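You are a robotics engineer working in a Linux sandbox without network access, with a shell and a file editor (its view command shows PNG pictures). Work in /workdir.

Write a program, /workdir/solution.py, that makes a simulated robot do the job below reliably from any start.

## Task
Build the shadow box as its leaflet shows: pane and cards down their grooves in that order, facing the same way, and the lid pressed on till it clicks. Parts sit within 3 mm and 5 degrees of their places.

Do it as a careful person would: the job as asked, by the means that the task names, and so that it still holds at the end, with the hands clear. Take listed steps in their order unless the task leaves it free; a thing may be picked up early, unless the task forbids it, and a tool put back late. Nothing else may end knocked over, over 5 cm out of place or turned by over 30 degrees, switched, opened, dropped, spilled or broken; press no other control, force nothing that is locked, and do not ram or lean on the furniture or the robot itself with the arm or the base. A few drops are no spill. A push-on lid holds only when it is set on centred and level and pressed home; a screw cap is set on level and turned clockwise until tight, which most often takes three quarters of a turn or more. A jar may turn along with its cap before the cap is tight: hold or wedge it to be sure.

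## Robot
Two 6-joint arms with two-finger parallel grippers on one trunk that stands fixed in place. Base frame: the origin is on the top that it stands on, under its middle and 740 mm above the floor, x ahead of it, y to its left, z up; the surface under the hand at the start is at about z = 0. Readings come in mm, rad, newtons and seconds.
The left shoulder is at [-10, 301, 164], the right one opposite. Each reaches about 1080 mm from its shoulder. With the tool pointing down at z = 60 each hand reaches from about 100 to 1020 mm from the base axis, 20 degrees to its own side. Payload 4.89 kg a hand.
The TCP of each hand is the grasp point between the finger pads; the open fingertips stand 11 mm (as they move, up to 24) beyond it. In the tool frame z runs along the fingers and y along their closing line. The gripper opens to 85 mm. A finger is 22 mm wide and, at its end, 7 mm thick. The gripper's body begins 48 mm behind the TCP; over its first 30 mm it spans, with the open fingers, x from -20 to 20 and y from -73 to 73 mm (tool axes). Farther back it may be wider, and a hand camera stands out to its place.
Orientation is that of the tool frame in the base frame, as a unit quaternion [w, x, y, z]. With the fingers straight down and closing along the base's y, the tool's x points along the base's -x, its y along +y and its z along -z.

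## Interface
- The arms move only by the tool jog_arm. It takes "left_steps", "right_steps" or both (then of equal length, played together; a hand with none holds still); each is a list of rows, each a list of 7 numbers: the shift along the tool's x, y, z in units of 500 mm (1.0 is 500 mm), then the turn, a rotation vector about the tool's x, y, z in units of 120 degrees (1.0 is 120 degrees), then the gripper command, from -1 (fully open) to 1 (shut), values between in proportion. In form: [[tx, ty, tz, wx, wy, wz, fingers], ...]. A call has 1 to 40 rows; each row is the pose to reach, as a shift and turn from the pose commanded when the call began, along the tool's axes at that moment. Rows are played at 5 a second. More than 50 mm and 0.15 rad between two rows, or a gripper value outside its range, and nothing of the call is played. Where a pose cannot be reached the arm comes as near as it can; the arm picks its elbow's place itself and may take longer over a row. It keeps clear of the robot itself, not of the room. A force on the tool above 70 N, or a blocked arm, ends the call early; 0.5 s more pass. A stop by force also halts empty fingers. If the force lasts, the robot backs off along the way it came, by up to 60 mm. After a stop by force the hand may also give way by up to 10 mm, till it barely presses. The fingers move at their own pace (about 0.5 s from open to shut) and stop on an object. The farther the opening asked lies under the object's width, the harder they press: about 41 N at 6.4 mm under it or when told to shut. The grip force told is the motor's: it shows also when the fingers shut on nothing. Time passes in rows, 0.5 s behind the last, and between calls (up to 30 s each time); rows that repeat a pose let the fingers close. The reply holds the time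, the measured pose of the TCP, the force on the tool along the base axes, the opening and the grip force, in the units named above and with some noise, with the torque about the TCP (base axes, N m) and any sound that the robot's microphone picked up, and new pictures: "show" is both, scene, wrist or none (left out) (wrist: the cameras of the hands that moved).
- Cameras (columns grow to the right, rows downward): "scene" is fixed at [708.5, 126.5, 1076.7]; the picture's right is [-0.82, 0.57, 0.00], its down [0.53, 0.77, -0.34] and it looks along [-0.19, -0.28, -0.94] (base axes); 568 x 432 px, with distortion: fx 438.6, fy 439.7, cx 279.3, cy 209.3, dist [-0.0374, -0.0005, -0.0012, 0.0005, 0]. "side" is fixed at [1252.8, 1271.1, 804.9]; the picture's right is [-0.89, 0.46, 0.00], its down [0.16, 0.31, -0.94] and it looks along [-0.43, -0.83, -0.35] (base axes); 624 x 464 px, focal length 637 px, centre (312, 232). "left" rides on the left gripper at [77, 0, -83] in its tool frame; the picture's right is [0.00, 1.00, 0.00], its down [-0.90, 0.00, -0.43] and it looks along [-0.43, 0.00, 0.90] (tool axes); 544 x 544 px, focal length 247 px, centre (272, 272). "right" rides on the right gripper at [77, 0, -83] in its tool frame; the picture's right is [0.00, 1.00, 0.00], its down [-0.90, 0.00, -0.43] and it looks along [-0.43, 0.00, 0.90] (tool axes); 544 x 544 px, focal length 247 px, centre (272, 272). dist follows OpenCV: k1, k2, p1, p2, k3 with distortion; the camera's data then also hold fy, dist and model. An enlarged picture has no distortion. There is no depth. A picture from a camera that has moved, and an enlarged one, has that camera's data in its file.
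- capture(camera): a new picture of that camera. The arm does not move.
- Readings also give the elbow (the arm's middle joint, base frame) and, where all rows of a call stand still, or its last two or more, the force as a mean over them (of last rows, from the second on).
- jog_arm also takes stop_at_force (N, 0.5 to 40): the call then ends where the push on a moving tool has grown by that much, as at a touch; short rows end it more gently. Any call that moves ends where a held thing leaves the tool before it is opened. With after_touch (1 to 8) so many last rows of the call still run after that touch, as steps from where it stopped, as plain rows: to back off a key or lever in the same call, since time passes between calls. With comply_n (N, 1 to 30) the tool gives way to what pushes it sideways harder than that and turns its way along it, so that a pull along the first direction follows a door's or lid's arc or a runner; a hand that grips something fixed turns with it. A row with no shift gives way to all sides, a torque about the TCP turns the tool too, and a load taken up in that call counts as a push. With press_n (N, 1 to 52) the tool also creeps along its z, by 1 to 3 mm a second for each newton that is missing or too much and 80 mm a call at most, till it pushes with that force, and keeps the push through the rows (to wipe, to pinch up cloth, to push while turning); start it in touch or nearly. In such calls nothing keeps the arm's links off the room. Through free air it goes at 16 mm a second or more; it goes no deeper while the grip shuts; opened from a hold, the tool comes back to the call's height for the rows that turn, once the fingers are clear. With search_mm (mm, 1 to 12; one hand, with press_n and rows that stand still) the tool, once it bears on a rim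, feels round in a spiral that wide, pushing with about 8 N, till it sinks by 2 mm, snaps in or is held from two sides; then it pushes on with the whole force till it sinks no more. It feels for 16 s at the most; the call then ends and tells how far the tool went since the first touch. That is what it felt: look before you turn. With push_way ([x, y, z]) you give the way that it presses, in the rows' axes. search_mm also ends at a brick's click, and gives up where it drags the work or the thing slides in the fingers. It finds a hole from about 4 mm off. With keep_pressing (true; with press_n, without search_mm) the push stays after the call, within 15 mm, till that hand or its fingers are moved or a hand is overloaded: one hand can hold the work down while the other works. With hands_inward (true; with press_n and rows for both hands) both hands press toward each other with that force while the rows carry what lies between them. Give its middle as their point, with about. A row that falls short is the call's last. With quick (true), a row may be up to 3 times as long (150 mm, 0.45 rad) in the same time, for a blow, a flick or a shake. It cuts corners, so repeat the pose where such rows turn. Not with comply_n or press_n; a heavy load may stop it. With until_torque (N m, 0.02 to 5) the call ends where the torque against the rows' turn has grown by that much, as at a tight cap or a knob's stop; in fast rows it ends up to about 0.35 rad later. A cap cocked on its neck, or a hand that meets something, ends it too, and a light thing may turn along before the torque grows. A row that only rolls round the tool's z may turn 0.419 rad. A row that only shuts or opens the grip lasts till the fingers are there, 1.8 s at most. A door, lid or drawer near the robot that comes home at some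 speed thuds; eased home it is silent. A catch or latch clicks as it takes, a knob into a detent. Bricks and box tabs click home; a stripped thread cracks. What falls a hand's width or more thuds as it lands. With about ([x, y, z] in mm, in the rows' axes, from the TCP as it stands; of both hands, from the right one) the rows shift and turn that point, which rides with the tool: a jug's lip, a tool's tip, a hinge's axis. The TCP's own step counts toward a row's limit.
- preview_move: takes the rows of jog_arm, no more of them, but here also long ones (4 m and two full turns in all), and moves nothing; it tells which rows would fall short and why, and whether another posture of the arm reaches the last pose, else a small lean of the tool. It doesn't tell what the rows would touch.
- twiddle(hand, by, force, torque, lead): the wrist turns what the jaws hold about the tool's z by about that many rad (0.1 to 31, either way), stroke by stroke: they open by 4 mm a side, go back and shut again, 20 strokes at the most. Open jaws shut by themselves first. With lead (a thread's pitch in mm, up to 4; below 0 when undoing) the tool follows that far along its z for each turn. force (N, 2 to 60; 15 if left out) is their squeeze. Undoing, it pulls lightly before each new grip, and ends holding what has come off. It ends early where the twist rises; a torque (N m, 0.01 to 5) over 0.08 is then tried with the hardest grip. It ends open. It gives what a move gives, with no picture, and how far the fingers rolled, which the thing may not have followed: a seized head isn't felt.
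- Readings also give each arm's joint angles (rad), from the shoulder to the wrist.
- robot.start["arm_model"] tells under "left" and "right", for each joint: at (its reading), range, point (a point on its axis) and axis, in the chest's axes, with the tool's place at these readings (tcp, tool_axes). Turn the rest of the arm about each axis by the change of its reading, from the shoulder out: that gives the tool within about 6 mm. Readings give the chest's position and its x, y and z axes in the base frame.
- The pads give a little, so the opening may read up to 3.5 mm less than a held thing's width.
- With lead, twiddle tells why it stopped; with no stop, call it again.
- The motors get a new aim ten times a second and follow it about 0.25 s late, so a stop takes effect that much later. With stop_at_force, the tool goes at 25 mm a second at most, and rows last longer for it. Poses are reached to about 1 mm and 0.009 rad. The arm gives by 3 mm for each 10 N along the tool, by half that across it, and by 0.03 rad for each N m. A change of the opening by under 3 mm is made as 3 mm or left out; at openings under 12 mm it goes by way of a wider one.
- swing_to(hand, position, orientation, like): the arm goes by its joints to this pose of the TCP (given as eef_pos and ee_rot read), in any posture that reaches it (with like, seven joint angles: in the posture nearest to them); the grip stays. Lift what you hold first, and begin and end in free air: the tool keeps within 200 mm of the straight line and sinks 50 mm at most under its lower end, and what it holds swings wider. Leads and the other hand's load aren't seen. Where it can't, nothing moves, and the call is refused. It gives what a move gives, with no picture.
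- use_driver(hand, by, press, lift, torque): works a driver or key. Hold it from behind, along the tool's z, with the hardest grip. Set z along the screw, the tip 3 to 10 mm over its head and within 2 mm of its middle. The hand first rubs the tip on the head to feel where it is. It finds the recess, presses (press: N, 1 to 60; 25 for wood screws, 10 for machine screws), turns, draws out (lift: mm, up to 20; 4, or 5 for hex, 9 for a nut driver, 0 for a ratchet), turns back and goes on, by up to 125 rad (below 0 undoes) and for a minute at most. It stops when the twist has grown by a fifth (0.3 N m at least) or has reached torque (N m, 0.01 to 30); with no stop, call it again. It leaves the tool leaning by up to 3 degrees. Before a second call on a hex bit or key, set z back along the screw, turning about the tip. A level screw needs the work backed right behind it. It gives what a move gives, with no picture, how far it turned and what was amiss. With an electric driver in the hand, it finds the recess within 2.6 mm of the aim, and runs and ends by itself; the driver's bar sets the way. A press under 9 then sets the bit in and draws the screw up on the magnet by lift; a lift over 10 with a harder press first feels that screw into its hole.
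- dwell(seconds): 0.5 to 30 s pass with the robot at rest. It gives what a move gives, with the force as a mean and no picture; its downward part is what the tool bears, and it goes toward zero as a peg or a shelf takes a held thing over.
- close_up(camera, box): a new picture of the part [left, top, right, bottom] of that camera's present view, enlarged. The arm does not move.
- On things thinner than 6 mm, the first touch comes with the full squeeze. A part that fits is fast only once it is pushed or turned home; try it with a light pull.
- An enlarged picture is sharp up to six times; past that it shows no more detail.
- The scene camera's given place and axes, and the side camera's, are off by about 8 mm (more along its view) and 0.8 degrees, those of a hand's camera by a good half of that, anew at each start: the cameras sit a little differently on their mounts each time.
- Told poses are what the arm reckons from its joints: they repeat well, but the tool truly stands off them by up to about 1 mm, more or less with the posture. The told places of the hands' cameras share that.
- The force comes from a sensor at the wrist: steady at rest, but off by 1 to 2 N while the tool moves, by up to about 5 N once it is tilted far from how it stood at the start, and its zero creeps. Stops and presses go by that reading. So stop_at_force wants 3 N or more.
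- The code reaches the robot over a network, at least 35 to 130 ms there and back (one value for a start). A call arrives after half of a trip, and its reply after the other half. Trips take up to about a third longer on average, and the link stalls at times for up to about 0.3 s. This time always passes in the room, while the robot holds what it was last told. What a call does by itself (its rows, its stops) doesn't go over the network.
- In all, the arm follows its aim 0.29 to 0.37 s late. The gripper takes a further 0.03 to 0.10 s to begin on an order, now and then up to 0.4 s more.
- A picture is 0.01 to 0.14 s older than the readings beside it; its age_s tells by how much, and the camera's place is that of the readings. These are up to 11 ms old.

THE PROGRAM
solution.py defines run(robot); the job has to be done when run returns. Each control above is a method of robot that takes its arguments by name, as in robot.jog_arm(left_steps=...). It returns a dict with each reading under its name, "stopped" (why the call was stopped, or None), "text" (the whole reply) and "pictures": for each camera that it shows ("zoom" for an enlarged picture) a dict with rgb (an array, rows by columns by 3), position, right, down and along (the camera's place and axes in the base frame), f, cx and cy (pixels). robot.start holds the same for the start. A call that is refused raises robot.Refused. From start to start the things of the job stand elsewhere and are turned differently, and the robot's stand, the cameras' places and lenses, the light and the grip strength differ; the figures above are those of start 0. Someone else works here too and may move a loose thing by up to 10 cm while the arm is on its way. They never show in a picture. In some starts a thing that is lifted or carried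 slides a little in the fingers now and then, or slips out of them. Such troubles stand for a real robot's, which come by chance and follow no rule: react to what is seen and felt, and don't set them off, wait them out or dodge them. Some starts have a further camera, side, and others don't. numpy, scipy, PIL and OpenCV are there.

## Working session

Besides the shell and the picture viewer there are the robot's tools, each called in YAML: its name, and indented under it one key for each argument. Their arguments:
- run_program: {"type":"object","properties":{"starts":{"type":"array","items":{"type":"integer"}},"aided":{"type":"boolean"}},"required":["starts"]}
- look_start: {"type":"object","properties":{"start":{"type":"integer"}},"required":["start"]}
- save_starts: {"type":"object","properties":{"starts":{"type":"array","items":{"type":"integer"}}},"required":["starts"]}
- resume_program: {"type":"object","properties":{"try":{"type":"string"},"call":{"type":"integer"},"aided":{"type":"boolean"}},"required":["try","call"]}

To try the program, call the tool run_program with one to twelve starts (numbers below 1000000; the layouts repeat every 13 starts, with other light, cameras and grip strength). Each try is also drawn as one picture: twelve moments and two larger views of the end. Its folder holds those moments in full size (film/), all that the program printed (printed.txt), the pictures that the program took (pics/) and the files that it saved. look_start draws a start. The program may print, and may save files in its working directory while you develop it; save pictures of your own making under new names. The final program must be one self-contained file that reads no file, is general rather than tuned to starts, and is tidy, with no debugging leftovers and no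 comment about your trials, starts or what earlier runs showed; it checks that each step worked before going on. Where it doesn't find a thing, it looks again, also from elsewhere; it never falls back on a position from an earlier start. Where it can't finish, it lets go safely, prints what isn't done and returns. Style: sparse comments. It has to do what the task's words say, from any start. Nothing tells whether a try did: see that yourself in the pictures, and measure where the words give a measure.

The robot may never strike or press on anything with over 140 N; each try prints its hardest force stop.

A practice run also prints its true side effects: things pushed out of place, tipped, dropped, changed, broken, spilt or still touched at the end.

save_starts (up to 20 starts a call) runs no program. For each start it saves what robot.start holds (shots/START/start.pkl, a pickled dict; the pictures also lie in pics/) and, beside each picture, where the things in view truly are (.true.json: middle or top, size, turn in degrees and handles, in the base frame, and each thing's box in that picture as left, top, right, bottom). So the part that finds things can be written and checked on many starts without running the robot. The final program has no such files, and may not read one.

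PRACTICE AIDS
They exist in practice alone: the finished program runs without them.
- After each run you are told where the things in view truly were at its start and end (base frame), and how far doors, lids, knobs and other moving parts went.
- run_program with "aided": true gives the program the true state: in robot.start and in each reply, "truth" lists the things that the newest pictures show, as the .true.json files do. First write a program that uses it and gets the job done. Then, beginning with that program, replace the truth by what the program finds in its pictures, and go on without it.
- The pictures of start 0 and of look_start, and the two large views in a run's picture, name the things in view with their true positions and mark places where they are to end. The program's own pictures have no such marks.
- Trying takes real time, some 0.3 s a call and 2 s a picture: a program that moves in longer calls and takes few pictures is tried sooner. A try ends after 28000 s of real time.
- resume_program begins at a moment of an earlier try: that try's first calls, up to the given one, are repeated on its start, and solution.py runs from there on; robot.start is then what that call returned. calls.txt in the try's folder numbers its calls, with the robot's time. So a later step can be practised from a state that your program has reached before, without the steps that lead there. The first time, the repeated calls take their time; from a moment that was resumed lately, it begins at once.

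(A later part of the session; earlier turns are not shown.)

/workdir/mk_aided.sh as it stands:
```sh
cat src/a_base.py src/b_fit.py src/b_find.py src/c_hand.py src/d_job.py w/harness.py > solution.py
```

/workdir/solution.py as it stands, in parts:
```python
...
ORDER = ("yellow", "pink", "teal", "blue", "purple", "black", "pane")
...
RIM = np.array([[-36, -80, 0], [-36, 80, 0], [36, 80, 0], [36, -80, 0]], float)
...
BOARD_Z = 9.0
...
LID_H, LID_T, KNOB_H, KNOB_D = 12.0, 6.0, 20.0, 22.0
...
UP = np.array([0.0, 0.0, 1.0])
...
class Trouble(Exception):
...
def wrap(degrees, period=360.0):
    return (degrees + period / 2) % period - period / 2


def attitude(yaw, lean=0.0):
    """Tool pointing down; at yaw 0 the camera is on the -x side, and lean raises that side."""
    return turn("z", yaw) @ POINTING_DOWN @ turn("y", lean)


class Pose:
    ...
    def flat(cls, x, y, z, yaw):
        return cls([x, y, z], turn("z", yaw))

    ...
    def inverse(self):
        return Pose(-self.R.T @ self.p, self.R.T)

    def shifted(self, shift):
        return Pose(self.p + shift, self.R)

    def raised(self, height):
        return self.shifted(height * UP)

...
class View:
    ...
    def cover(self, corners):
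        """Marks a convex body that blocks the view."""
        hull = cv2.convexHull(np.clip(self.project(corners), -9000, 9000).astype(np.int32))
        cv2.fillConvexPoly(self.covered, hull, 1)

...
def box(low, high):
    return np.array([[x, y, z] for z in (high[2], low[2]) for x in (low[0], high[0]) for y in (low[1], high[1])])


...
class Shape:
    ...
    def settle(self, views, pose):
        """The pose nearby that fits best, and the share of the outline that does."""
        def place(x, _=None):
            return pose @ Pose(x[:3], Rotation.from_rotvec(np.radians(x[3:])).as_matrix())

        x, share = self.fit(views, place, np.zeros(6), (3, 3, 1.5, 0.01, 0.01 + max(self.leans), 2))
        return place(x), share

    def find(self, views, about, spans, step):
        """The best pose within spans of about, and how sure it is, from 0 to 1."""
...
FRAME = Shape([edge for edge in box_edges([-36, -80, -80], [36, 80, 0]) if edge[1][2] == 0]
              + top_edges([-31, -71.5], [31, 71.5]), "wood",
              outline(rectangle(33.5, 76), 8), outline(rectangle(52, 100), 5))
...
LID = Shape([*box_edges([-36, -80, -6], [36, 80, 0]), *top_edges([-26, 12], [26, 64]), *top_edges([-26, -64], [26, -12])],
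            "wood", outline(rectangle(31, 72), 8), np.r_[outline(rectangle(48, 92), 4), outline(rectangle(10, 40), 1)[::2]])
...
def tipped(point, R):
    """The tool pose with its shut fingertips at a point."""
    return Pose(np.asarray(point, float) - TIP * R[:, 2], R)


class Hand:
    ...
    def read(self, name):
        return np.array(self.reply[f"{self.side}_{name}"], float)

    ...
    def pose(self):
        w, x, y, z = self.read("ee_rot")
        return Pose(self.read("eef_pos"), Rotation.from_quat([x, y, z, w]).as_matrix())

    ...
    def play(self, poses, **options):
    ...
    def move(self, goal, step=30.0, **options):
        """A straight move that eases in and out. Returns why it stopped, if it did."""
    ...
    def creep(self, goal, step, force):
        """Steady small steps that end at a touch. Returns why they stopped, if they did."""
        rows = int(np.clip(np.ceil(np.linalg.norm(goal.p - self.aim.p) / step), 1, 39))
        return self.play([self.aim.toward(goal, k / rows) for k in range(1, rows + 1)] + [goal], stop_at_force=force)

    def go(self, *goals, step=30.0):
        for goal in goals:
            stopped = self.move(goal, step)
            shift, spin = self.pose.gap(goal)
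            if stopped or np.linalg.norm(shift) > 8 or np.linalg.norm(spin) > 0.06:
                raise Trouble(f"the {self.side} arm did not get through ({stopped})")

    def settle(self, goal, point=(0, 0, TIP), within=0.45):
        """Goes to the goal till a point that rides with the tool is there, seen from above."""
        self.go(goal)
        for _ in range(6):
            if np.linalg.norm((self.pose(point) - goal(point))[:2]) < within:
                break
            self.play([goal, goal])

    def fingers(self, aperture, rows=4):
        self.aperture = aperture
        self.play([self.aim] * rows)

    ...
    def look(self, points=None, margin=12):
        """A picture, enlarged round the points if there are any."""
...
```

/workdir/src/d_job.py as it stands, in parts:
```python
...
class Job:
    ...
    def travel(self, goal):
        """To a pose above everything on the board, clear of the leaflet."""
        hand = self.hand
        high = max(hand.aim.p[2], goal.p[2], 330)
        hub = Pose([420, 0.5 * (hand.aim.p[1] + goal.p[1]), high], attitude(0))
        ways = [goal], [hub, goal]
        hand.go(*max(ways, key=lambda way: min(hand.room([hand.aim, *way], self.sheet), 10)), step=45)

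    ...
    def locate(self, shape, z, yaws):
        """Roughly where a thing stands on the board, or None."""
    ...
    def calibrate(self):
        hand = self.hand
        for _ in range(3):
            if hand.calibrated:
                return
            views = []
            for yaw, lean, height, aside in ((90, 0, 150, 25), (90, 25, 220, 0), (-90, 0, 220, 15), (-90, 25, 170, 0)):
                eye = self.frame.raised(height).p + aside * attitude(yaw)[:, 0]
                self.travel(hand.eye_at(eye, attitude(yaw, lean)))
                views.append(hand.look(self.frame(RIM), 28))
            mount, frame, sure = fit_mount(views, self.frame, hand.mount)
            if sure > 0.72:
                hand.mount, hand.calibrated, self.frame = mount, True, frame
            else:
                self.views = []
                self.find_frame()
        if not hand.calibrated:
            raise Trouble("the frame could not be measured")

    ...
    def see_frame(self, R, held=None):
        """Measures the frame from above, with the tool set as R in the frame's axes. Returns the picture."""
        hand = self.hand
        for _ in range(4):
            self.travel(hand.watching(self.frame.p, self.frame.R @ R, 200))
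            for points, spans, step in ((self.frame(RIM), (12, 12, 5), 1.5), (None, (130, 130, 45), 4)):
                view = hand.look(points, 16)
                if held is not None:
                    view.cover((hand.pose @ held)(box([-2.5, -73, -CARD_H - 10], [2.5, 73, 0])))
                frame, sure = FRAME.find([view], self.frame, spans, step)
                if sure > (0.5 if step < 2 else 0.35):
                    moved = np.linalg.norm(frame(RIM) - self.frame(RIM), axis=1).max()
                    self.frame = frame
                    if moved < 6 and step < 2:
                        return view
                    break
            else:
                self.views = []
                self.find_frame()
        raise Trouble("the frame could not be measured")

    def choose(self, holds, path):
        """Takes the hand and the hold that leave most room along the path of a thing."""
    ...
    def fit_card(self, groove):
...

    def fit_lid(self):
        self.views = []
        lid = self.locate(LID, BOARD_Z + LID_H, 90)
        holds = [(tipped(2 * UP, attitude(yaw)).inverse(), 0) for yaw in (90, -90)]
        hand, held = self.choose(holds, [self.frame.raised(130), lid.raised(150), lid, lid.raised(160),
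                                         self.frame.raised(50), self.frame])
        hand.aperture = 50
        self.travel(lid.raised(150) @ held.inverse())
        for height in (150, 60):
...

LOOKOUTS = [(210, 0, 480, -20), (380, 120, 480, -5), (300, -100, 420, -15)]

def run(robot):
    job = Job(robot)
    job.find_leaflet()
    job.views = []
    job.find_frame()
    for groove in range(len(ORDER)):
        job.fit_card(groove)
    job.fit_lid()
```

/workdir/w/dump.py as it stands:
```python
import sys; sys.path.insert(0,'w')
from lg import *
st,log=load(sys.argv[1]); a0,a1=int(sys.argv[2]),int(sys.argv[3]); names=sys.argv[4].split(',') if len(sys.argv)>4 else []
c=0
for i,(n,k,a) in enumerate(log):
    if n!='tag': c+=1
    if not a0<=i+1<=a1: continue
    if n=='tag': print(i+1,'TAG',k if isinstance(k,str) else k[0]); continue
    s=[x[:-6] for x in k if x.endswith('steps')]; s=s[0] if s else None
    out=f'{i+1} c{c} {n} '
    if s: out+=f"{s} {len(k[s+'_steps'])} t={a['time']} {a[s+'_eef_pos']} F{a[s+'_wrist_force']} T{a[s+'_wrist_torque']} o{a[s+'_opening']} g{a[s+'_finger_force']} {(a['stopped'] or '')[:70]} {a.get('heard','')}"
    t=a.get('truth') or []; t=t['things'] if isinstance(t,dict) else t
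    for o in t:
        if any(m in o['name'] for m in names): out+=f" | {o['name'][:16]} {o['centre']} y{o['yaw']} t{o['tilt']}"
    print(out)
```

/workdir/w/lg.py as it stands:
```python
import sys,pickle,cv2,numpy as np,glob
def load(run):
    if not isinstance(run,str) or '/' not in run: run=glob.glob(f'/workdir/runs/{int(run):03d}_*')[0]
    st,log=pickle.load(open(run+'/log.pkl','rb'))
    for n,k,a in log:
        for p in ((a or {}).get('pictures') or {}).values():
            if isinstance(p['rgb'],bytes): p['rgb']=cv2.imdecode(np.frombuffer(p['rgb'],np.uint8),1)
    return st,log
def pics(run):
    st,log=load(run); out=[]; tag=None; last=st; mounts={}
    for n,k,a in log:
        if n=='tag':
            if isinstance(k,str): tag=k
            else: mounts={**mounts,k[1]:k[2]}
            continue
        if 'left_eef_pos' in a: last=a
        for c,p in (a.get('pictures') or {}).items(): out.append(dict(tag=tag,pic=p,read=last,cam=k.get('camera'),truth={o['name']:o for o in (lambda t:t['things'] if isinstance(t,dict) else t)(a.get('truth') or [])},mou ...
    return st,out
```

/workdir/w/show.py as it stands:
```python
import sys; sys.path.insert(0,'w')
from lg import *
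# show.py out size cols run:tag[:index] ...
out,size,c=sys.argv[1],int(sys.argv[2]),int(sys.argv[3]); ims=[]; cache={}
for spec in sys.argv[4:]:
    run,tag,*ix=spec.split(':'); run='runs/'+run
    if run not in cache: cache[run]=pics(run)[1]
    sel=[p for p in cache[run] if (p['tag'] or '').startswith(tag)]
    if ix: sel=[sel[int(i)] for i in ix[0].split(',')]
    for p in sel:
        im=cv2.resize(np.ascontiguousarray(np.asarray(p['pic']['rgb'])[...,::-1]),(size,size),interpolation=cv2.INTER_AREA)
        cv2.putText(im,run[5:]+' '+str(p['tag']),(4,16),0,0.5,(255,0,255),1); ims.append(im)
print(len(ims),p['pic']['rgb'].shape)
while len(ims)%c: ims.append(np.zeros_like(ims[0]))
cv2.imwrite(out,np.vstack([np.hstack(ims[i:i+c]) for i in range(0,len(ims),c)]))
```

```bash
cd /workdir && ls runs/009_start0 && cat runs/009_start0/printed.txt | tail -70; cat runs/009_start10/printed.txt | tail -30
```

```text
calls.txt
film
film.png
log.pkl
pics
printed.txt
solution.py
  mount [ 1.8 -1.3 -3.4] [0.1 0.5 0.1] [444.8 -50.1 129.8] -0.28 0.92
  chose right -90 [-0.   4.2 -3.4] room 12
  85 pick_card blue [ 589.6 -273.3  108.1] 0.4 sure 0.83 err [-0.3 -0.3 -0.9] -0.6 tilt 0
  92 see_frame box frame [445.  -50.2 129.5] -0.3 sure 0.74 err [ 0.  -0.2 -0.5] -0.3 tilt 0
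  slide [ 0.3  0.2 -0.2] tilt 0 grip 34.1
  100 see_frame box frame [445.  -50.1 129.1] -0.3 sure 0.70 err [-0.  -0.1 -0.9] -0.3 tilt 0
  end [0. 1. 3.] 90.0 0
== purple 100
  100 locate purple [481.4 162.3 106.1] 0.5 sure 0.52 err [ 4.7 -3.7 -2.9] -0.5 tilt 2
  chose right 90 [-0.  -4.2 -3.4] room 40
  102 pick_card purple [477.6 165.9 108.1] 0.4 sure 0.77 err [ 0.  -0.1 -0.9] -0.6 tilt 2
  109 see_frame box frame [444.5 -50.1 129.7] -0.3 sure 0.68 err [-0.5 -0.1 -0.3] -0.3 tilt 0
  slide [0.6 0.1 0.4] tilt 0 grip 33.6
  117 see_frame box frame [444.8 -50.  129.6] -0.4 sure 0.59 err [-0.2 -0.  -0.4] -0.4 tilt 0
  end [9. 0. 3.] 90.0 0
== black 117
  117 locate black [ 515.3 -277.5  108.6] 0.2 sure 0.51 err [ 4.8 -3.5 -0.4] -0.8 tilt 0
  chose right -90 [-0.   8.2 -4.4] room 30
  119 pick_card black [ 509.3 -273.9  107.9] 0.4 sure 0.82 err [ 0.4  0.1 -1.1] -0.6 tilt 0
   [stop] 125 stopped in row 6 (right hand): the held thing left the tool; the commanded  [462.9, -112.7, 270.4] [0.0, -0.5, -0.6] [0.04, -0.03, -0.04]
   [heard] 125 thud
  131 locate black [493.4 -50.3 111.3] -0.4 sure 0.21 err [ 62.3 150.7  43.4] -1.4 tilt 90
  135 locate black [391.7 -81.5 109.2] -0.5 sure 0.44 err [-39.7 119.5  41.3] -1.5 tilt 90
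  chose right -90 [-0.   4.2 -3.4] room 66
  137 pick_card black [377.3 -91.6 109.1] -1.9 sure 0.24 err [-54.1 109.3  41.1] -2.9 tilt 90
  141 locate black [493.3 -50.1 111.2] -0.6 sure 0.20 err [ 62.  150.9  43.2] -1.6 tilt 90
  145 locate black [391.8 -98.6 109.3] -0.4 sure 0.33 err [-39.5 102.4  41.3] -1.4 tilt 90
  chose right -90 [-0.   4.2 -3.4] room 66
  147 pick_card black [ 378.3 -114.9  109.5] -2.1 sure 0.24 err [-52.9  86.1  41.5] -3.1 tilt 90
  151 locate black [489.6 -49.  111.2] -0.5 sure 0.22 err [ 58.3 152.   43.3] -1.5 tilt 90
  155 locate black [391.8 -83.2 109.2] -0.5 sure 0.43 err [-39.5 117.8  41.2] -1.5 tilt 90
  chose right -90 [-0.   4.2 -3.4] room 66
  157 pick_card black [378.7 -91.7 109. ] -0.6 sure 0.22 err [-52.9 109.3  41. ] -1.6 tilt 90
  end [ -12. -151.  -52.] 91.0 90
== pane 157
  161 locate pane [577.5 166.6 109.1] 0.3 sure 0.53 err [-0.2 -0.4  0.1] -0.7 tilt 2
  chose left 90 [-0.  -4.2 -3.4] room 56
  164 pick_card pane [578.2 166.9 109. ] 0.3 sure 0.63 err [ 0.8 -0.1 -0. ] -0.7 tilt 2
  173 see_frame box frame [445.4 -50.1 130. ] -0.4 sure 0.71 err [ 0.4 -0.1  0. ] -0.4 tilt 0
  slide [-0.2  0.7 -0. ] tilt 0 grip 34.5
  181 see_frame box frame [445.2 -50.  130. ] -0.5 sure 0.73 err [ 0.2  0.  -0. ] -0.5 tilt 0
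  end [27. -1.  3.] 89.0 0
== lid 181
  185 locate box lid [598.3 -95.4  22.9] 32.3 sure 0.51 err [ 0.3 -1.4  1.4] 0.3 tilt 0
  chose left 90 [ 0.  0. 26.] room 19
  188 fit_lid box lid [598.  -93.3  21.8] 32.3 sure 0.59 err [0.  0.7 0.3] 0.3 tilt 0
  190 fit_lid box lid [598.  -93.7  22.1] 32.3 sure 0.70 err [0.  0.3 0.6] 0.3 tilt 0
  197 fit_lid box lid [597.9 -94.2  22.2] 32.4 sure 0.51 err [-0.1 -0.2  0.7] 0.4 tilt 0
  200 fit_lid box lid [445.1 -51.3 181.7] -0.5 sure 0.60 err [ 0.1 -0.3  1.2] -0.5 tilt 0
  200 fit_lid box frame [448.9 -51.7 131.2] -0.4 sure 0.30 err [ 3.9 -1.7  1.2] -0.4 tilt 0
   [heard] 210 snap
Traceback (most recent call last):
  File "solution.py", line 866, in run
    try: _run(r)
         ~~~~^^^
  File "solution.py", line 798, in run
    job.fit_lid()
    ~~~~~~~~~~~^^
  File "solution.py", line 832, in g
    r=f(self,*a,**k)
  File "solution.py", line 784, in fit_lid
    hand.go(hand.aim.raised(120))
    ~~~~~~~^^^^^^^^^^^^^^^^^^^^^^
  File "solution.py", line 503, in go
    raise Trouble(f"the {self.side} arm did not get through ({stopped})")
<run_path>.Trouble: the left arm did not get through (None)
  163 see_frame box frame [445.3 100.7 129.4] 0.1 sure 0.62 err [ 0.3  0.7 -0.6] 0.1 tilt 0
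  end [27.  0.  3.] 90.0 0
== lid 163
  167 locate box lid [586.  111.2  21.2] 0.7 sure 0.53 err [-1.   0.2 -0.3] -0.3 tilt 0
  chose right 90 [ 0.  0. 26.] room 21
  171 fit_lid box lid [586.3 111.   20.1] 0.6 sure 0.62 err [-0.7 -0.  -1.4] -0.4 tilt 0
  173 fit_lid box lid [586.4 110.8  20.4] 0.6 sure 0.63 err [-0.6 -0.2 -1.1] -0.4 tilt 0
  178 fit_lid box lid [586.2 110.4  20.6] 0.7 sure 0.53 err [-0.8 -0.6 -0.9] -0.3 tilt 0
  181 fit_lid box lid [445.4  99.8 179.4] 0.0 sure 0.54 err [ 0.4 -0.2 -0.1] 0.0 tilt 0
  181 fit_lid box frame [444.8  98.4 128.8] 0.2 sure 0.25 err [-0.2 -1.6 -1.2] 0.2 tilt 0
   [heard] 197 snap
Traceback (most recent call last):
  File "solution.py", line 866, in run
    try: _run(r)
         ~~~~^^^
  File "solution.py", line 798, in run
    job.fit_lid()
    ~~~~~~~~~~~^^
  File "solution.py", line 832, in g
    r=f(self,*a,**k)
  File "solution.py", line 782, in fit_lid
    hand.go(hand.aim.raised(3))
    ~~~~~~~^^^^^^^^^^^^^^^^^^^^
  File "solution.py", line 503, in go
    raise Trouble(f"the {self.side} arm did not get through ({stopped})")
<run_path>.Trouble: the right arm did not get through (None)
```

```bash
cd /workdir && python3 w/dump.py runs/009_start0 0 1000 black,lid | grep -E " c(119|12[0-9]|19[5-9]|2[0-9][0-9]) " | cut -c1-330; echo; python3 w/dump.py runs/009_start10 0 1000 lid | grep -E " c(17[5-9]|18[0-9]|19[0-9]|2[0-9][0-9]) " | cut -c1-260
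```

```text
173 c119 close_up  | black scenery ca [509.0, -274.0, 59.0] y91.0 t0 | shadow box lid [598.0, -94.0, 26.0] y-58.0 t0
174 c120 jog_arm right 8 t=300.6 [509.5, -265.9, 143.3] F[0.4, -0.1, -0.5] T[-0.03, 0.0, -0.05] o30.0 g0.1   | black scenery ca [509.0, -274.0, 59.0] y91.0 t0 | shadow box lid [598.0, -94.0, 26.0] y-58.0 t0
175 c121 jog_arm right 4 t=303.0 [509.3, -265.8, 105.1] F[0.4, -0.3, -1.0] T[-0.02, 0.03, -0.05] o30.0 g0.1   | black scenery ca [509.0, -274.0, 59.0] y91.0 t0 | shadow box lid [598.0, -94.0, 26.0] y-58.0 t0
176 c122 jog_arm right 2 t=304.1 [509.5, -265.9, 104.1] F[0.7, -0.3, -0.7] T[-0.01, 0.08, -0.07] o30.0 g0.1   | black scenery ca [509.0, -274.0, 59.0] y91.0 t0 | shadow box lid [598.0, -94.0, 26.0] y-58.0 t0
177 c123 jog_arm right 4 t=305.8 [509.5, -265.9, 104.1] F[0.4, 0.1, -0.3] T[-0.04, 0.03, -0.05] o1.6 g34.2   | black scenery ca [510.0, -274.0, 59.0] y90.0 t0 | shadow box lid [598.0, -94.0, 26.0] y-58.0 t0
178 c124 jog_arm right 10 t=308.4 [508.7, -265.2, 256.8] F[0.8, -0.1, -0.7] T[-0.02, 0.11, -0.06] o1.6 g34.1   | black scenery ca [509.0, -273.0, 212.0] y90.0 t0 | shadow box lid [598.0, -94.0, 26.0] y-58.0 t0
179 c125 jog_arm right 10 t=310.1 [462.9, -112.7, 270.4] F[0.0, -0.5, -0.6] T[0.04, -0.03, -0.04] o0.0 g32.9 stopped in row 6 (right hand): the held thing left the tool; the comma thud | black scenery ca [433.0, -201.0, 18.0] y91.0 t90 | shadow box lid [598.0, -94.0, 26.0] y-58.0 t0
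180 c126 jog_arm right 4 t=311.8 [462.7, -112.6, 270.1] F[0.4, -0.5, -0.8] T[0.02, 0.0, -0.04] o30.0 g0.0   | black scenery ca [433.0, -201.0, 18.0] y91.0 t90 | shadow box lid [598.0, -94.0, 26.0] y-58.0 t0
181 c127 jog_arm right 2 t=312.9 [462.7, -112.6, 270.2] F[0.4, -0.4, -0.6] T[0.01, 0.01, -0.04] o30.0 g0.1   | black scenery ca [433.0, -201.0, 18.0] y91.0 t90 | shadow box lid [598.0, -94.0, 26.0] y-58.0 t0
182 c128 jog_arm right 19 t=317.4 [314.0, -52.0, 426.7] F[1.9, 0.0, -1.3] T[0.03, 0.2, 0.03] o30.0 g0.0   | black scenery ca [433.0, -201.0, 18.0] y91.0 t90 | shadow box lid [598.0, -94.0, 26.0] y-58.0 t0
185 c129 close_up  | black scenery ca [433.0, -201.0, 18.0] y91.0 t90 | shadow box lid [598.0, -94.0, 26.0] y-58.0 t0
313 c195 jog_arm left 2 t=477.3 [598.1, -94.1, 47.4] F[-0.1, 0.7, -0.1] T[-0.12, -0.03, 0.01] o49.9 g0.0   | black scenery ca [432.0, -201.0, 18.0] y91.0 t90 | shadow box lid [598.0, -94.0, 26.0] y-58.0 t0
314 c196 jog_arm left 4 t=479.0 [598.1, -94.2, 47.6] F[-2.0, 1.5, 4.5] T[-0.12, -0.04, 0.04] o21.8 g40.6   | black scenery ca [432.0, -201.0, 18.0] y91.0 t90 | shadow box lid [598.0, -94.0, 26.0] y-58.0 t0
317 c197 capture  | black scenery ca [432.0, -201.0, 18.0] y91.0 t90 | shadow box lid [598.0, -94.0, 26.0] y-58.0 t0
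318 c198 jog_arm left 10 t=482.1 [598.1, -94.2, 206.8] F[-0.4, 0.5, -1.1] T[-0.06, -0.07, -0.02] o21.8 g40.3   | black scenery ca [432.0, -201.0, 18.0] y91.0 t90 | shadow box lid [598.0, -94.0, 185.0] y-57.0 t0
319 c199 jog_arm left 10 t=484.8 [444.9, -51.3, 206.9] F[-0.5, 0.4, -0.7] T[-0.06, -0.1, 0.0] o21.8 g40.9   | black scenery ca [432.0, -201.0, 18.0] y91.0 t90 | shadow box lid [445.0, -51.0, 185.0] y-90.0 t0
322 c200 capture  | black scenery ca [432.0, -201.0, 18.0] y91.0 t90 | shadow box lid [445.0, -51.0, 185.0] y-90.0 t0
323 c201 jog_arm left 3 t=486.7 [445.4, -50.2, 176.6] F[-0.1, 0.6, -1.0] T[-0.1, -0.02, 0.0] o21.8 g41.2   | black scenery ca [432.0, -201.0, 18.0] y91.0 t90 | shadow box lid [445.0, -50.0, 155.0] y-91.0 t0
324 c202 jog_arm left 2 t=487.9 [444.8, -50.7, 170.7] F[-0.5, 0.9, -0.7] T[-0.12, -0.07, 0.0] o21.8 g40.4   | black scenery ca [432.0, -201.0, 18.0] y91.0 t90 | shadow box lid [444.0, -51.0, 149.0] y-91.0 t0
325 c203 jog_arm left 2 t=488.9 [445.3, -50.1, 168.6] F[-0.4, 0.9, -0.1] T[-0.14, -0.07, 0.02] o21.8 g40.2   | black scenery ca [432.0, -201.0, 18.0] y91.0 t90 | shadow box lid [445.0, -50.0, 146.0] y-91.0 t0
326 c204 jog_arm left 2 t=490.0 [445.0, -50.7, 166.7] F[0.0, 1.1, -0.1] T[-0.07, -0.09, 0.0] o21.8 g40.8   | black scenery ca [432.0, -201.0, 18.0] y91.0 t90 | shadow box lid [445.0, -51.0, 144.0] y-90.0 t0
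327 c205 jog_arm left 2 t=491.1 [444.9, -50.8, 164.5] F[0.4, 1.2, -0.3] T[-0.07, -0.07, 0.0] o21.8 g40.5   | black scenery ca [432.0, -201.0, 18.0] y91.0 t90 | shadow box lid [445.0, -50.0, 142.0] y-90.0 t0
328 c206 jog_arm left 2 t=492.1 [444.9, -51.0, 164.0] F[-0.2, 0.8, 3.3] T[-0.09, 0.0, 0.03] o21.8 g40.5   | black scenery ca [432.0, -201.0, 18.0] y91.0 t90 | shadow box lid [445.0, -51.0, 142.0] y-91.0 t0
329 c207 jog_arm left 2 t=493.2 [445.5, -50.7, 164.0] F[-1.6, -0.3, 6.4] T[-0.03, -0.03, 0.02] o21.8 g41.6   | black scenery ca [432.0, -201.0, 18.0] y91.0 t90 | shadow box lid [445.0, -50.0, 142.0] y-91.0 t0
330 c208 jog_arm left 2 t=494.3 [445.1, -50.6, 164.0] F[-0.4, 0.7, 10.9] T[-0.08, 0.0, 0.02] o21.8 g41.2   | black scenery ca [432.0, -201.0, 18.0] y91.0 t90 | shadow box lid [445.0, -50.0, 142.0] y-91.0 t0
331 c209 jog_arm left 2 t=495.4 [445.4, -51.0, 163.8] F[-2.2, 2.3, 15.5] T[-0.05, 0.0, 0.02] o21.8 g40.9   | black scenery ca [432.0, -201.0, 18.0] y91.0 t90 | shadow box lid [445.0, -51.0, 142.0] y-91.0 t0
332 c210 jog_arm left 2 t=496.5 [445.2, -50.7, 162.8] F[-2.0, 3.1, 17.6] T[-0.04, 0.0, 0.0] o21.8 g40.7  snap | black scenery ca [432.0, -201.0, 18.0] y91.0 t90 | shadow box lid [445.0, -50.0, 141.0] y-91.0 t0
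333 c211 jog_arm left 2 t=497.5 [445.2, -50.8, 162.1] F[-3.8, 3.9, 20.6] T[-0.02, 0.02, 0.01] o21.8 g40.7   | black scenery ca [432.0, -202.0, 18.0] y91.0 t90 | shadow box lid [445.0, -50.0, 141.0] y-91.0 t0
334 c212 jog_arm left 2 t=498.6 [445.2, -50.8, 161.8] F[-1.9, 2.2, 23.4] T[0.0, 0.0, 0.0] o21.8 g41.1   | black scenery ca [433.0, -202.0, 18.0] y91.0 t90 | shadow box lid [445.0, -50.0, 141.0] y-91.0 t0
335 c213 jog_arm left 2 t=499.7 [445.2, -50.9, 161.7] F[-1.9, 3.3, 28.4] T[-0.02, 0.15, 0.0] o21.8 g40.5   | black scenery ca [433.0, -202.0, 18.0] y91.0 t90 | shadow box lid [445.0, -50.0, 141.0] y-91.0 t0
336 c214 jog_arm left 2 t=500.8 [445.3, -50.9, 161.7] F[-2.9, 4.0, 33.0] T[0.03, 0.21, -0.01] o21.8 g40.7   | black scenery ca [433.0, -202.0, 18.0] y91.0 t90 | shadow box lid [445.0, -50.0, 141.0] y-91.0 t0
337 c215 jog_arm left 2 t=501.9 [445.3, -50.9, 161.7] F[-1.7, 3.0, 26.1] T[-0.01, 0.15, 0.0] o21.8 g41.2   | black scenery ca [433.0, -202.0, 18.0] y91.0 t90 | shadow box lid [445.0, -50.0, 141.0] y-91.0 t0
338 c216 jog_arm left 4 t=504.4 [445.2, -50.9, 161.7] F[-0.1, 0.4, -0.1] T[-0.07, -0.03, 0.02] o49.9 g0.0   | black scenery ca [433.0, -202.0, 18.0] y91.0 t90 | shadow box lid [445.0, -50.0, 141.0] y-91.0 t0
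339 c217 jog_arm left 8 t=506.6 [445.4, -50.0, 269.6] F[0.0, 0.3, -0.2] T[-0.05, 0.0, -0.01] o49.9 g0.0   | black scenery ca [433.0, -202.0, 18.0] y91.0 t90 | shadow box lid [445.0, -50.0, 141.0] y-91.0 t0

249 c175 jog_arm right 3 t=449.5 [586.2, 110.9, 47.1] F[-0.2, 0.3, 0.5] T[-0.05, -0.02, 0.0] o50.0 g0.0   | shadow box lid [587.0, 111.0, 26.0] y91.0 t0
250 c176 jog_arm right 2 t=450.6 [586.2, 110.9, 47.3] F[-0.2, 0.3, 0.6] T[-0.05, -0.03, 0.0] o50.0 g0.1   | shadow box lid [587.0, 111.0, 26.0] y91.0 t0
251 c177 jog_arm right 4 t=452.6 [586.2, 110.9, 47.4] F[-0.4, -0.1, 0.3] T[0.0, -0.07, -0.02] o22.0 g21.4   | shadow box lid [587.0, 111.0, 26.0] y91.0 t0
254 c178 capture  | shadow box lid [587.0, 111.0, 26.0] y91.0 t0
255 c179 jog_arm right 10 t=455.8 [586.6, 110.3, 207.2] F[-0.2, -0.2, -0.6] T[0.03, -0.05, -0.03] o22.0 g21.5   | shadow box lid [587.0, 110.0, 186.0] y91.0 t0
256 c180 jog_arm right 9 t=458.3 [445.2, 100.2, 206.1] F[0.5, 0.1, -0.6] T[0.0, 0.07, 0.0] o22.0 g20.6   | shadow box lid [445.0, 100.0, 184.0] y90.0 t0
259 c181 capture  | shadow box lid [445.0, 100.0, 184.0] y90.0 t0
260 c182 jog_arm right 3 t=460.4 [445.2, 100.1, 175.6] F[-0.4, -0.2, -0.3] T[0.03, -0.05, -0.03] o22.0 g21.3   | shadow box lid [445.0, 100.0, 154.0] y90.0 t0
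261 c183 jog_arm right 2 t=461.5 [445.2, 100.0, 175.8] F[-0.4, -0.2, -0.2] T[0.03, -0.06, -0.03] o22.0 g21.0   | shadow box lid [445.0, 100.0, 154.0] y90.0 t0
262 c184 jog_arm right 2 t=462.7 [445.2, 100.0, 175.7] F[-0.7, 0.0, 0.0] T[0.0, -0.09, -0.03] o22.0 g20.5   | shadow box lid [445.0, 100.0, 154.0] y90.0 t0
263 c185 jog_arm right 2 t=463.9 [444.6, 101.1, 175.7] F[-0.4, -0.3, 0.1] T[0.05, -0.07, -0.02] o22.0 g20.4   | shadow box lid [445.0, 101.0, 154.0] y90.0 t0
264 c186 jog_arm right 2 t=465.0 [444.6, 101.1, 175.7] F[-0.5, -0.2, -0.1] T[0.03, -0.08, -0.03] o22.0 g20.6   | shadow box lid [445.0, 101.0, 154.0] y90.0 t0
265 c187 jog_arm right 2 t=466.2 [444.6, 101.1, 175.8] F[-0.7, -0.3, -0.2] T[0.03, -0.1, -0.02] o22.0 g21.0   | shadow box lid [445.0, 101.0, 154.0] y90.0 t0
266 c188 jog_arm right 2 t=467.4 [445.6, 100.9, 176.1] F[-0.7, -0.1, 0.1] T[0.02, -0.09, -0.01] o22.0 g20.4   | shadow box lid [446.0, 101.0, 154.0] y90.0 t0
267 c189 jog_arm right 2 t=468.6 [445.7, 100.7, 169.7] F[-0.6, 0.1, 0.1] T[0.0, -0.1, 0.0] o22.0 g20.8   | shadow box lid [446.0, 101.0, 148.0] y90.0 t0
268 c190 jog_arm right 2 t=469.7 [445.7, 100.7, 167.4] F[-0.8, 0.1, 0.3] T[-0.01, -0.13, 0.01] o22.0 g20.9   | shadow box lid [446.0, 101.0, 146.0] y90.0 t0
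269 c191 jog_arm right 2 t=470.9 [445.4, 100.8, 166.6] F[-0.8, -0.5, 0.8] T[0.02, -0.11, 0.01] o22.0 g20.7   | shadow box lid [446.0, 101.0, 145.0] y90.0 t0
270 c192 jog_arm right 2 t=472.0 [445.7, 100.6, 163.9] F[-0.3, -0.1, 0.8] T[-0.05, -0.06, 0.02] o22.0 g20.9   | shadow box lid [446.0, 100.0, 142.0] y90.0 t0
271 c193 jog_arm right 2 t=473.2 [445.7, 100.7, 163.5] F[-0.8, -0.7, 4.3] T[-0.02, -0.02, 0.01] o22.0 g20.5   | shadow box lid [446.0, 101.0, 142.0] y90.0 t0
272 c194 jog_arm right 2 t=474.4 [445.6, 100.6, 163.4] F[-0.1, -0.2, 8.5] T[0.01, -0.04, 0.01] o22.0 g20.6   | shadow box lid [446.0, 101.0, 142.0] y90.0 t0
273 c195 jog_arm right 2 t=475.5 [445.3, 100.9, 163.5] F[-0.5, -0.5, 12.7] T[-0.05, -0.04, 0.01] o22.0 g21.3   | shadow box lid [446.0, 101.0, 142.0] y90.0 t0
274 c196 jog_arm right 2 t=476.7 [445.4, 100.8, 161.2] F[-0.1, -0.2, 13.5] T[-0.07, 0.0, 0.0] o22.0 g21.0   | shadow box lid [446.0, 101.0, 142.0] y90.0 t0
275 c197 jog_arm right 2 t=477.8 [445.3, 100.8, 160.5] F[-0.9, -3.2, 16.8] T[0.04, 0.03, 0.02] o22.0 g21.1  snap | shadow box lid [446.0, 100.0, 141.0] y90.0 t0
276 c198 jog_arm right 2 t=479.0 [445.3, 100.7, 160.1] F[-4.0, -4.1, 20.0] T[-0.09, 0.08, 0.0] o22.0 g20.9   | shadow box lid [446.0, 100.0, 141.0] y90.0 t0
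277 c199 jog_arm right 2 t=480.2 [445.3, 100.7, 160.1] F[-2.2, -2.6, 24.3] T[-0.13, 0.13, 0.01] o22.0 g20.8   | shadow box lid [446.0, 100.0, 141.0] y90.0 t0
278 c200 jog_arm right 2 t=481.3 [445.4, 100.7, 160.1] F[-2.8, -3.4, 28.4] T[-0.1, 0.14, 0.0] o22.0 g20.7   | shadow box lid [446.0, 100.0, 141.0] y90.0 t0
279 c201 jog_arm right 2 t=482.5 [445.4, 100.8, 160.0] F[-3.5, -3.9, 32.5] T[-0.16, 0.18, 0.02] o22.0 g20.7   | shadow box lid [446.0, 100.0, 141.0] y90.0 t0
280 c202 jog_arm right 2 t=483.6 [445.4, 100.8, 160.0] F[-2.8, -2.6, 26.2] T[-0.15, 0.08, 0.01] o22.0 g20.7   | shadow box lid [446.0, 100.0, 141.0] y90.0 t0
```

View /workdir/runs/009_start0/film.png

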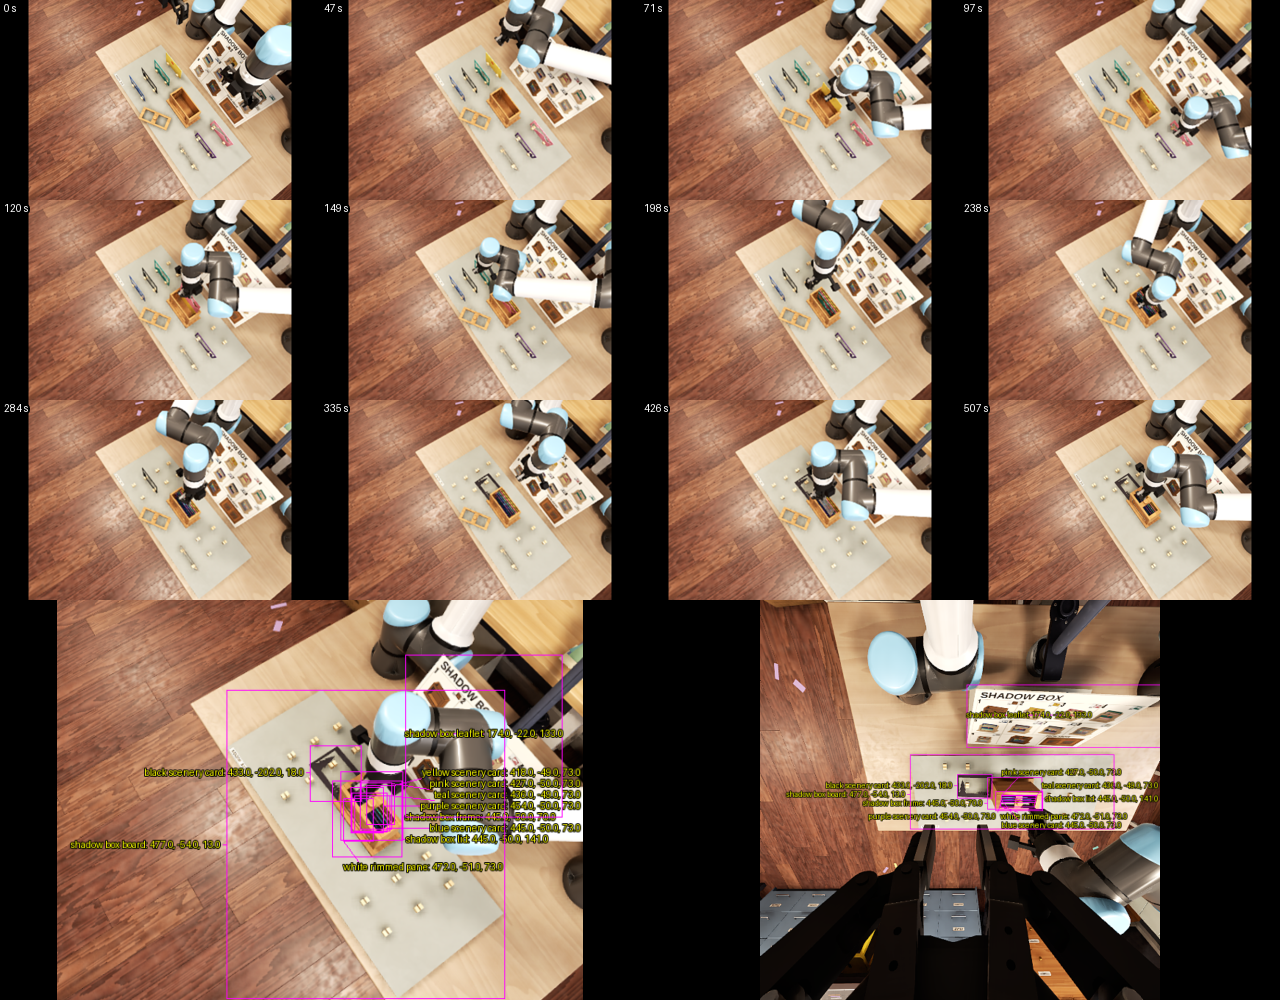

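```bash
cd /workdir && python3 w/show.py w/m.png 400 4 "009_start10:see_frame yellow:1" "009_start10:see_frame pink:1" "009_start10:see_frame teal:1" "009_start10:see_frame blue:1" "009_start10:see_frame purple:1" "009_start10:see_frame black:1" "009_start10:see_frame pane:1" "009_start10:see_frame pane:0" "009_start10:fit_lid:0,1,2,3"; cat w/lg.py
```

```text
12 (544, 544, 3)
import sys,pickle,cv2,numpy as np,glob
def load(run):
    if not isinstance(run,str) or '/' not in run: run=glob.glob(f'/workdir/runs/{int(run):03d}_*')[0]
    st,log=pickle.load(open(run+'/log.pkl','rb'))
    for n,k,a in log:
        for p in ((a or {}).get('pictures') or {}).values():
            if isinstance(p['rgb'],bytes): p['rgb']=cv2.imdecode(np.frombuffer(p['rgb'],np.uint8),1)
    return st,log
def pics(run):
    st,log=load(run); out=[]; tag=None; last=st; mounts={}
    for n,k,a in log:
        if n=='tag':
            if isinstance(k,str): tag=k
            else: mounts={**mounts,k[1]:k[2]}
            continue
        if 'left_eef_pos' in a: last=a
        for c,p in (a.get('pictures') or {}).items(): out.append(dict(tag=tag,pic=p,read=last,cam=k.get('camera'),truth={o['name']:o for o in (lambda t:t['things'] if isinstance(t,dict) else t)(a.get('truth') or [])},mounts=mounts))
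    return st,out
```

View /workdir/w/m.png

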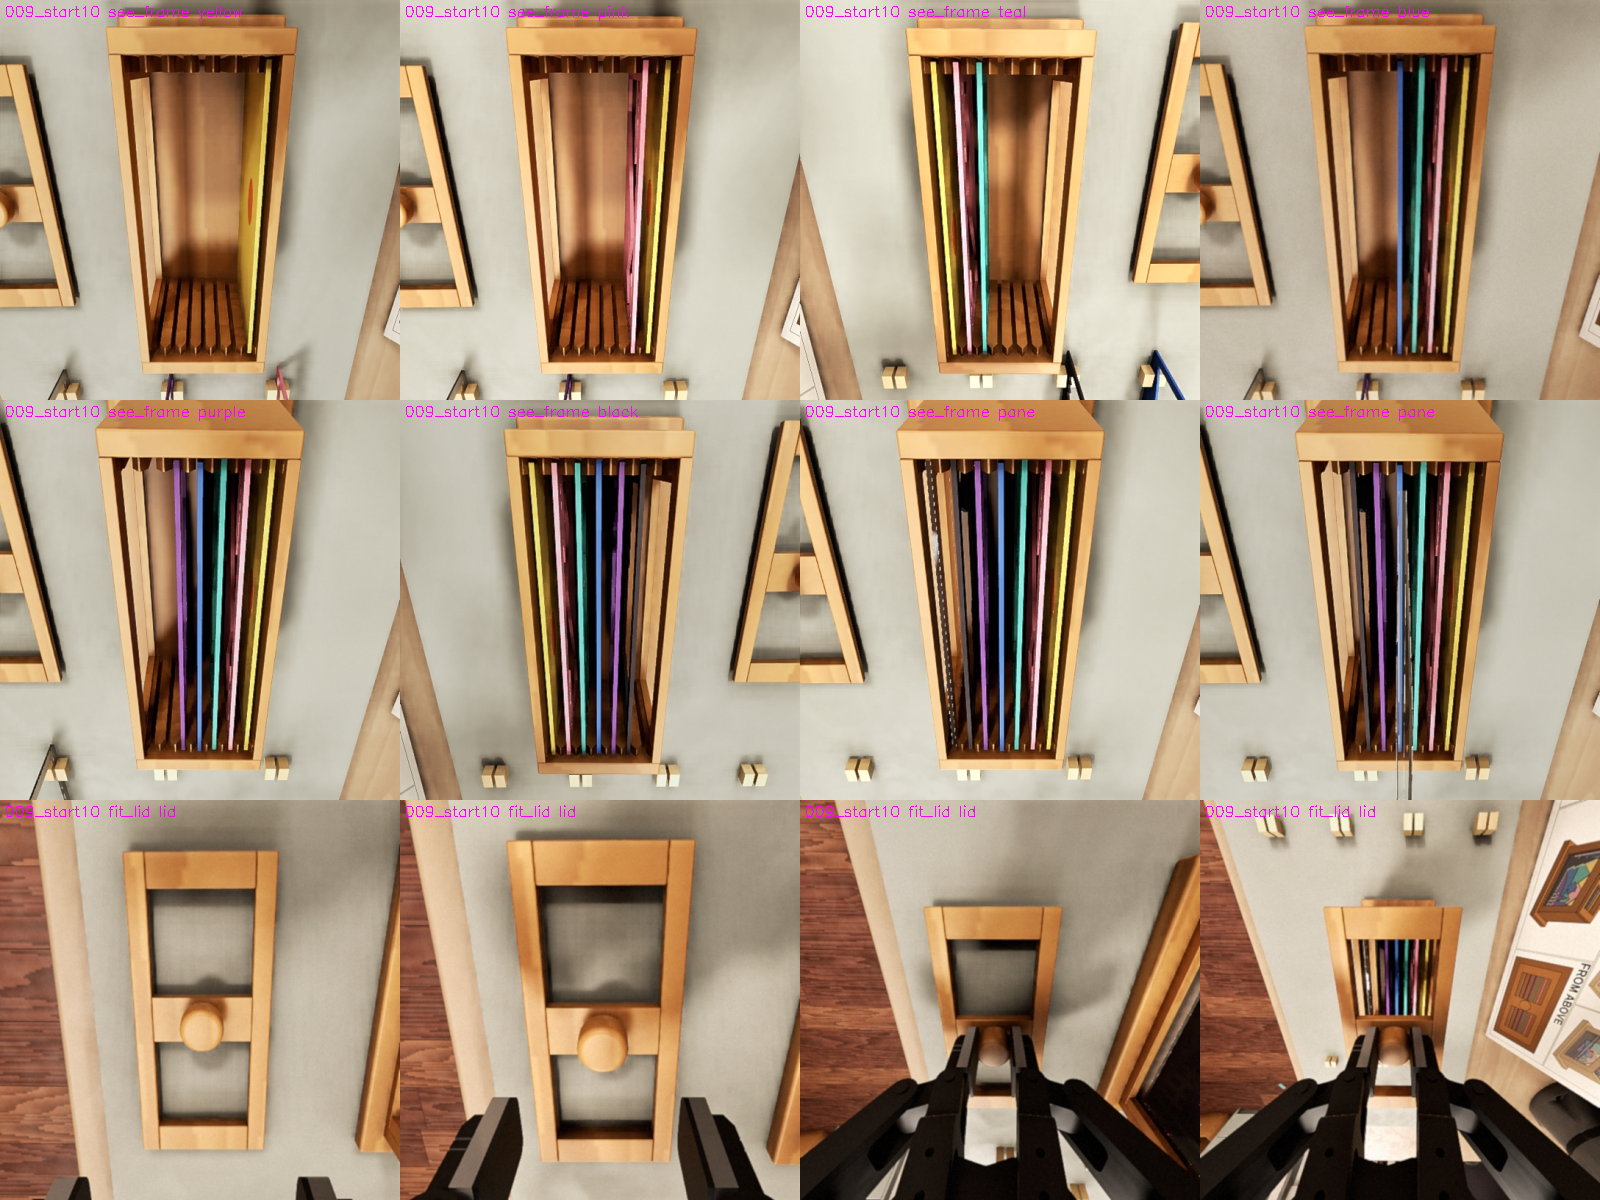

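```bash
cd /workdir && python3 - <<'EOF'
import re
s=open('src/d_job.py').read()
a=s.index('    def fit_lid(self):'); b=s.index('LOOKOUTS = [')
s=s[:a]+'''    def pick_lid(self):
        """Returns the lid's pose in the tool's axes once its knob is in the fingers, else None."""
        lid = self.locate(LID, BOARD_Z + LID_H, 90)
        if lid is None:
            raise Trouble("the lid was not found")
        lid = Pose.flat(*lid.p[:2], BOARD_Z + LID_H, self.frame.yaw + wrap(lid.yaw - self.frame.yaw, 180))
        holds = [(tipped(UP, attitude(yaw)).inverse(), 0) for yaw in (90, -90)]
        hand, held = self.choose(holds, [self.frame.raised(130), lid.raised(150), lid, lid.raised(160),
                                         self.frame.raised(50), self.frame])
        hand.aperture = 50
        self.travel(lid.raised(150) @ held.inverse())
        self.views = []
        for height in (150, 60):
            hand.go(lid.raised(height) @ held.inverse())
            lid, sure = LID.find([hand.look(lid(RIM), 25)], lid, (24, 24, 8), 3)
            if sure < 0.4:
                hand.go(hand.aim.raised(150 - height))
                return None
            lid = Pose.flat(*lid.p[:2], BOARD_Z + LID_H, lid.yaw)
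        grasp = lid @ held.inverse()
        hand.go(grasp.raised(28))
        if not hand.move(grasp, stop_at_force=5):
            hand.settle(grasp)
            hand.fingers(0)
            if abs(hand.read("opening") - KNOB_D) < 4:
                return hand.pose.inverse() @ lid
        hand.fingers(50)
        hand.go(grasp.raised(150))
        return None

    def put_lid(self, held):
        hand = self.hand

        def at(height):
            return self.frame.raised(LID_T + height) @ held.inverse()

        hand.go(hand.aim.raised(160), at(110).shifted([130, 0, 0]))
        view = hand.look(self.frame(RIM), 20)
        view.cover((hand.pose @ held)(box([-37, -81, -LID_H], [37, 81, 0])))
        FRAME.find([view], self.frame, (12, 12, 5), 1.5)
        hand.go(at(45))
        LID.find([hand.look()], hand.pose @ held, (3, 3, 2), 1.5)
        hand.settle(at(14))
        hand.creep(at(-4), 1.5, 6)
        for force in (25, 38, 50):
            hand.play([hand.aim] * 10, press_n=force)
            if "snap" in str(hand.reply.get("heard")):
                break
        hand.aim = hand.pose
        hand.fingers(50)
        hand.move(hand.aim.raised(40))
        hand.aim = hand.pose
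        hand.go(hand.aim.raised(80))
        LID.find([hand.look(self.frame(RIM), 20)], self.frame.raised(LID_T), (8, 8, 4), 1.5)

    def fit_lid(self):
        for _ in range(4):
            held = self.pick_lid()
            if held is None:
                continue
            try:
                return self.put_lid(held)
            except Trouble:
                if self.hand.read("opening") > 0.8:
                    raise
                self.hand.fingers(50)
                self.hand.go(self.hand.aim.raised(max(0, 260 - self.hand.aim.p[2])))
                self.views = []


'''+s[b:]
s=s.replace("""    for groove in range(len(ORDER)):
        job.fit_card(groove)
    job.fit_lid()""","""    for groove in range(len(ORDER)):
        try:
            job.fit_card(groove)
        except Trouble as trouble:
            print("not done:", trouble)
    job.fit_lid()""")
s=s.replace("for _ in range(4):\n            held = self.pick_card","for _ in range(3):\n            held = self.pick_card")
open('src/d_job.py','w').write(s)
EOF
sh mk_aided.sh && python3 -c "import ast;ast.parse(open('solution.py').read())"
```

```text
(no output)
```

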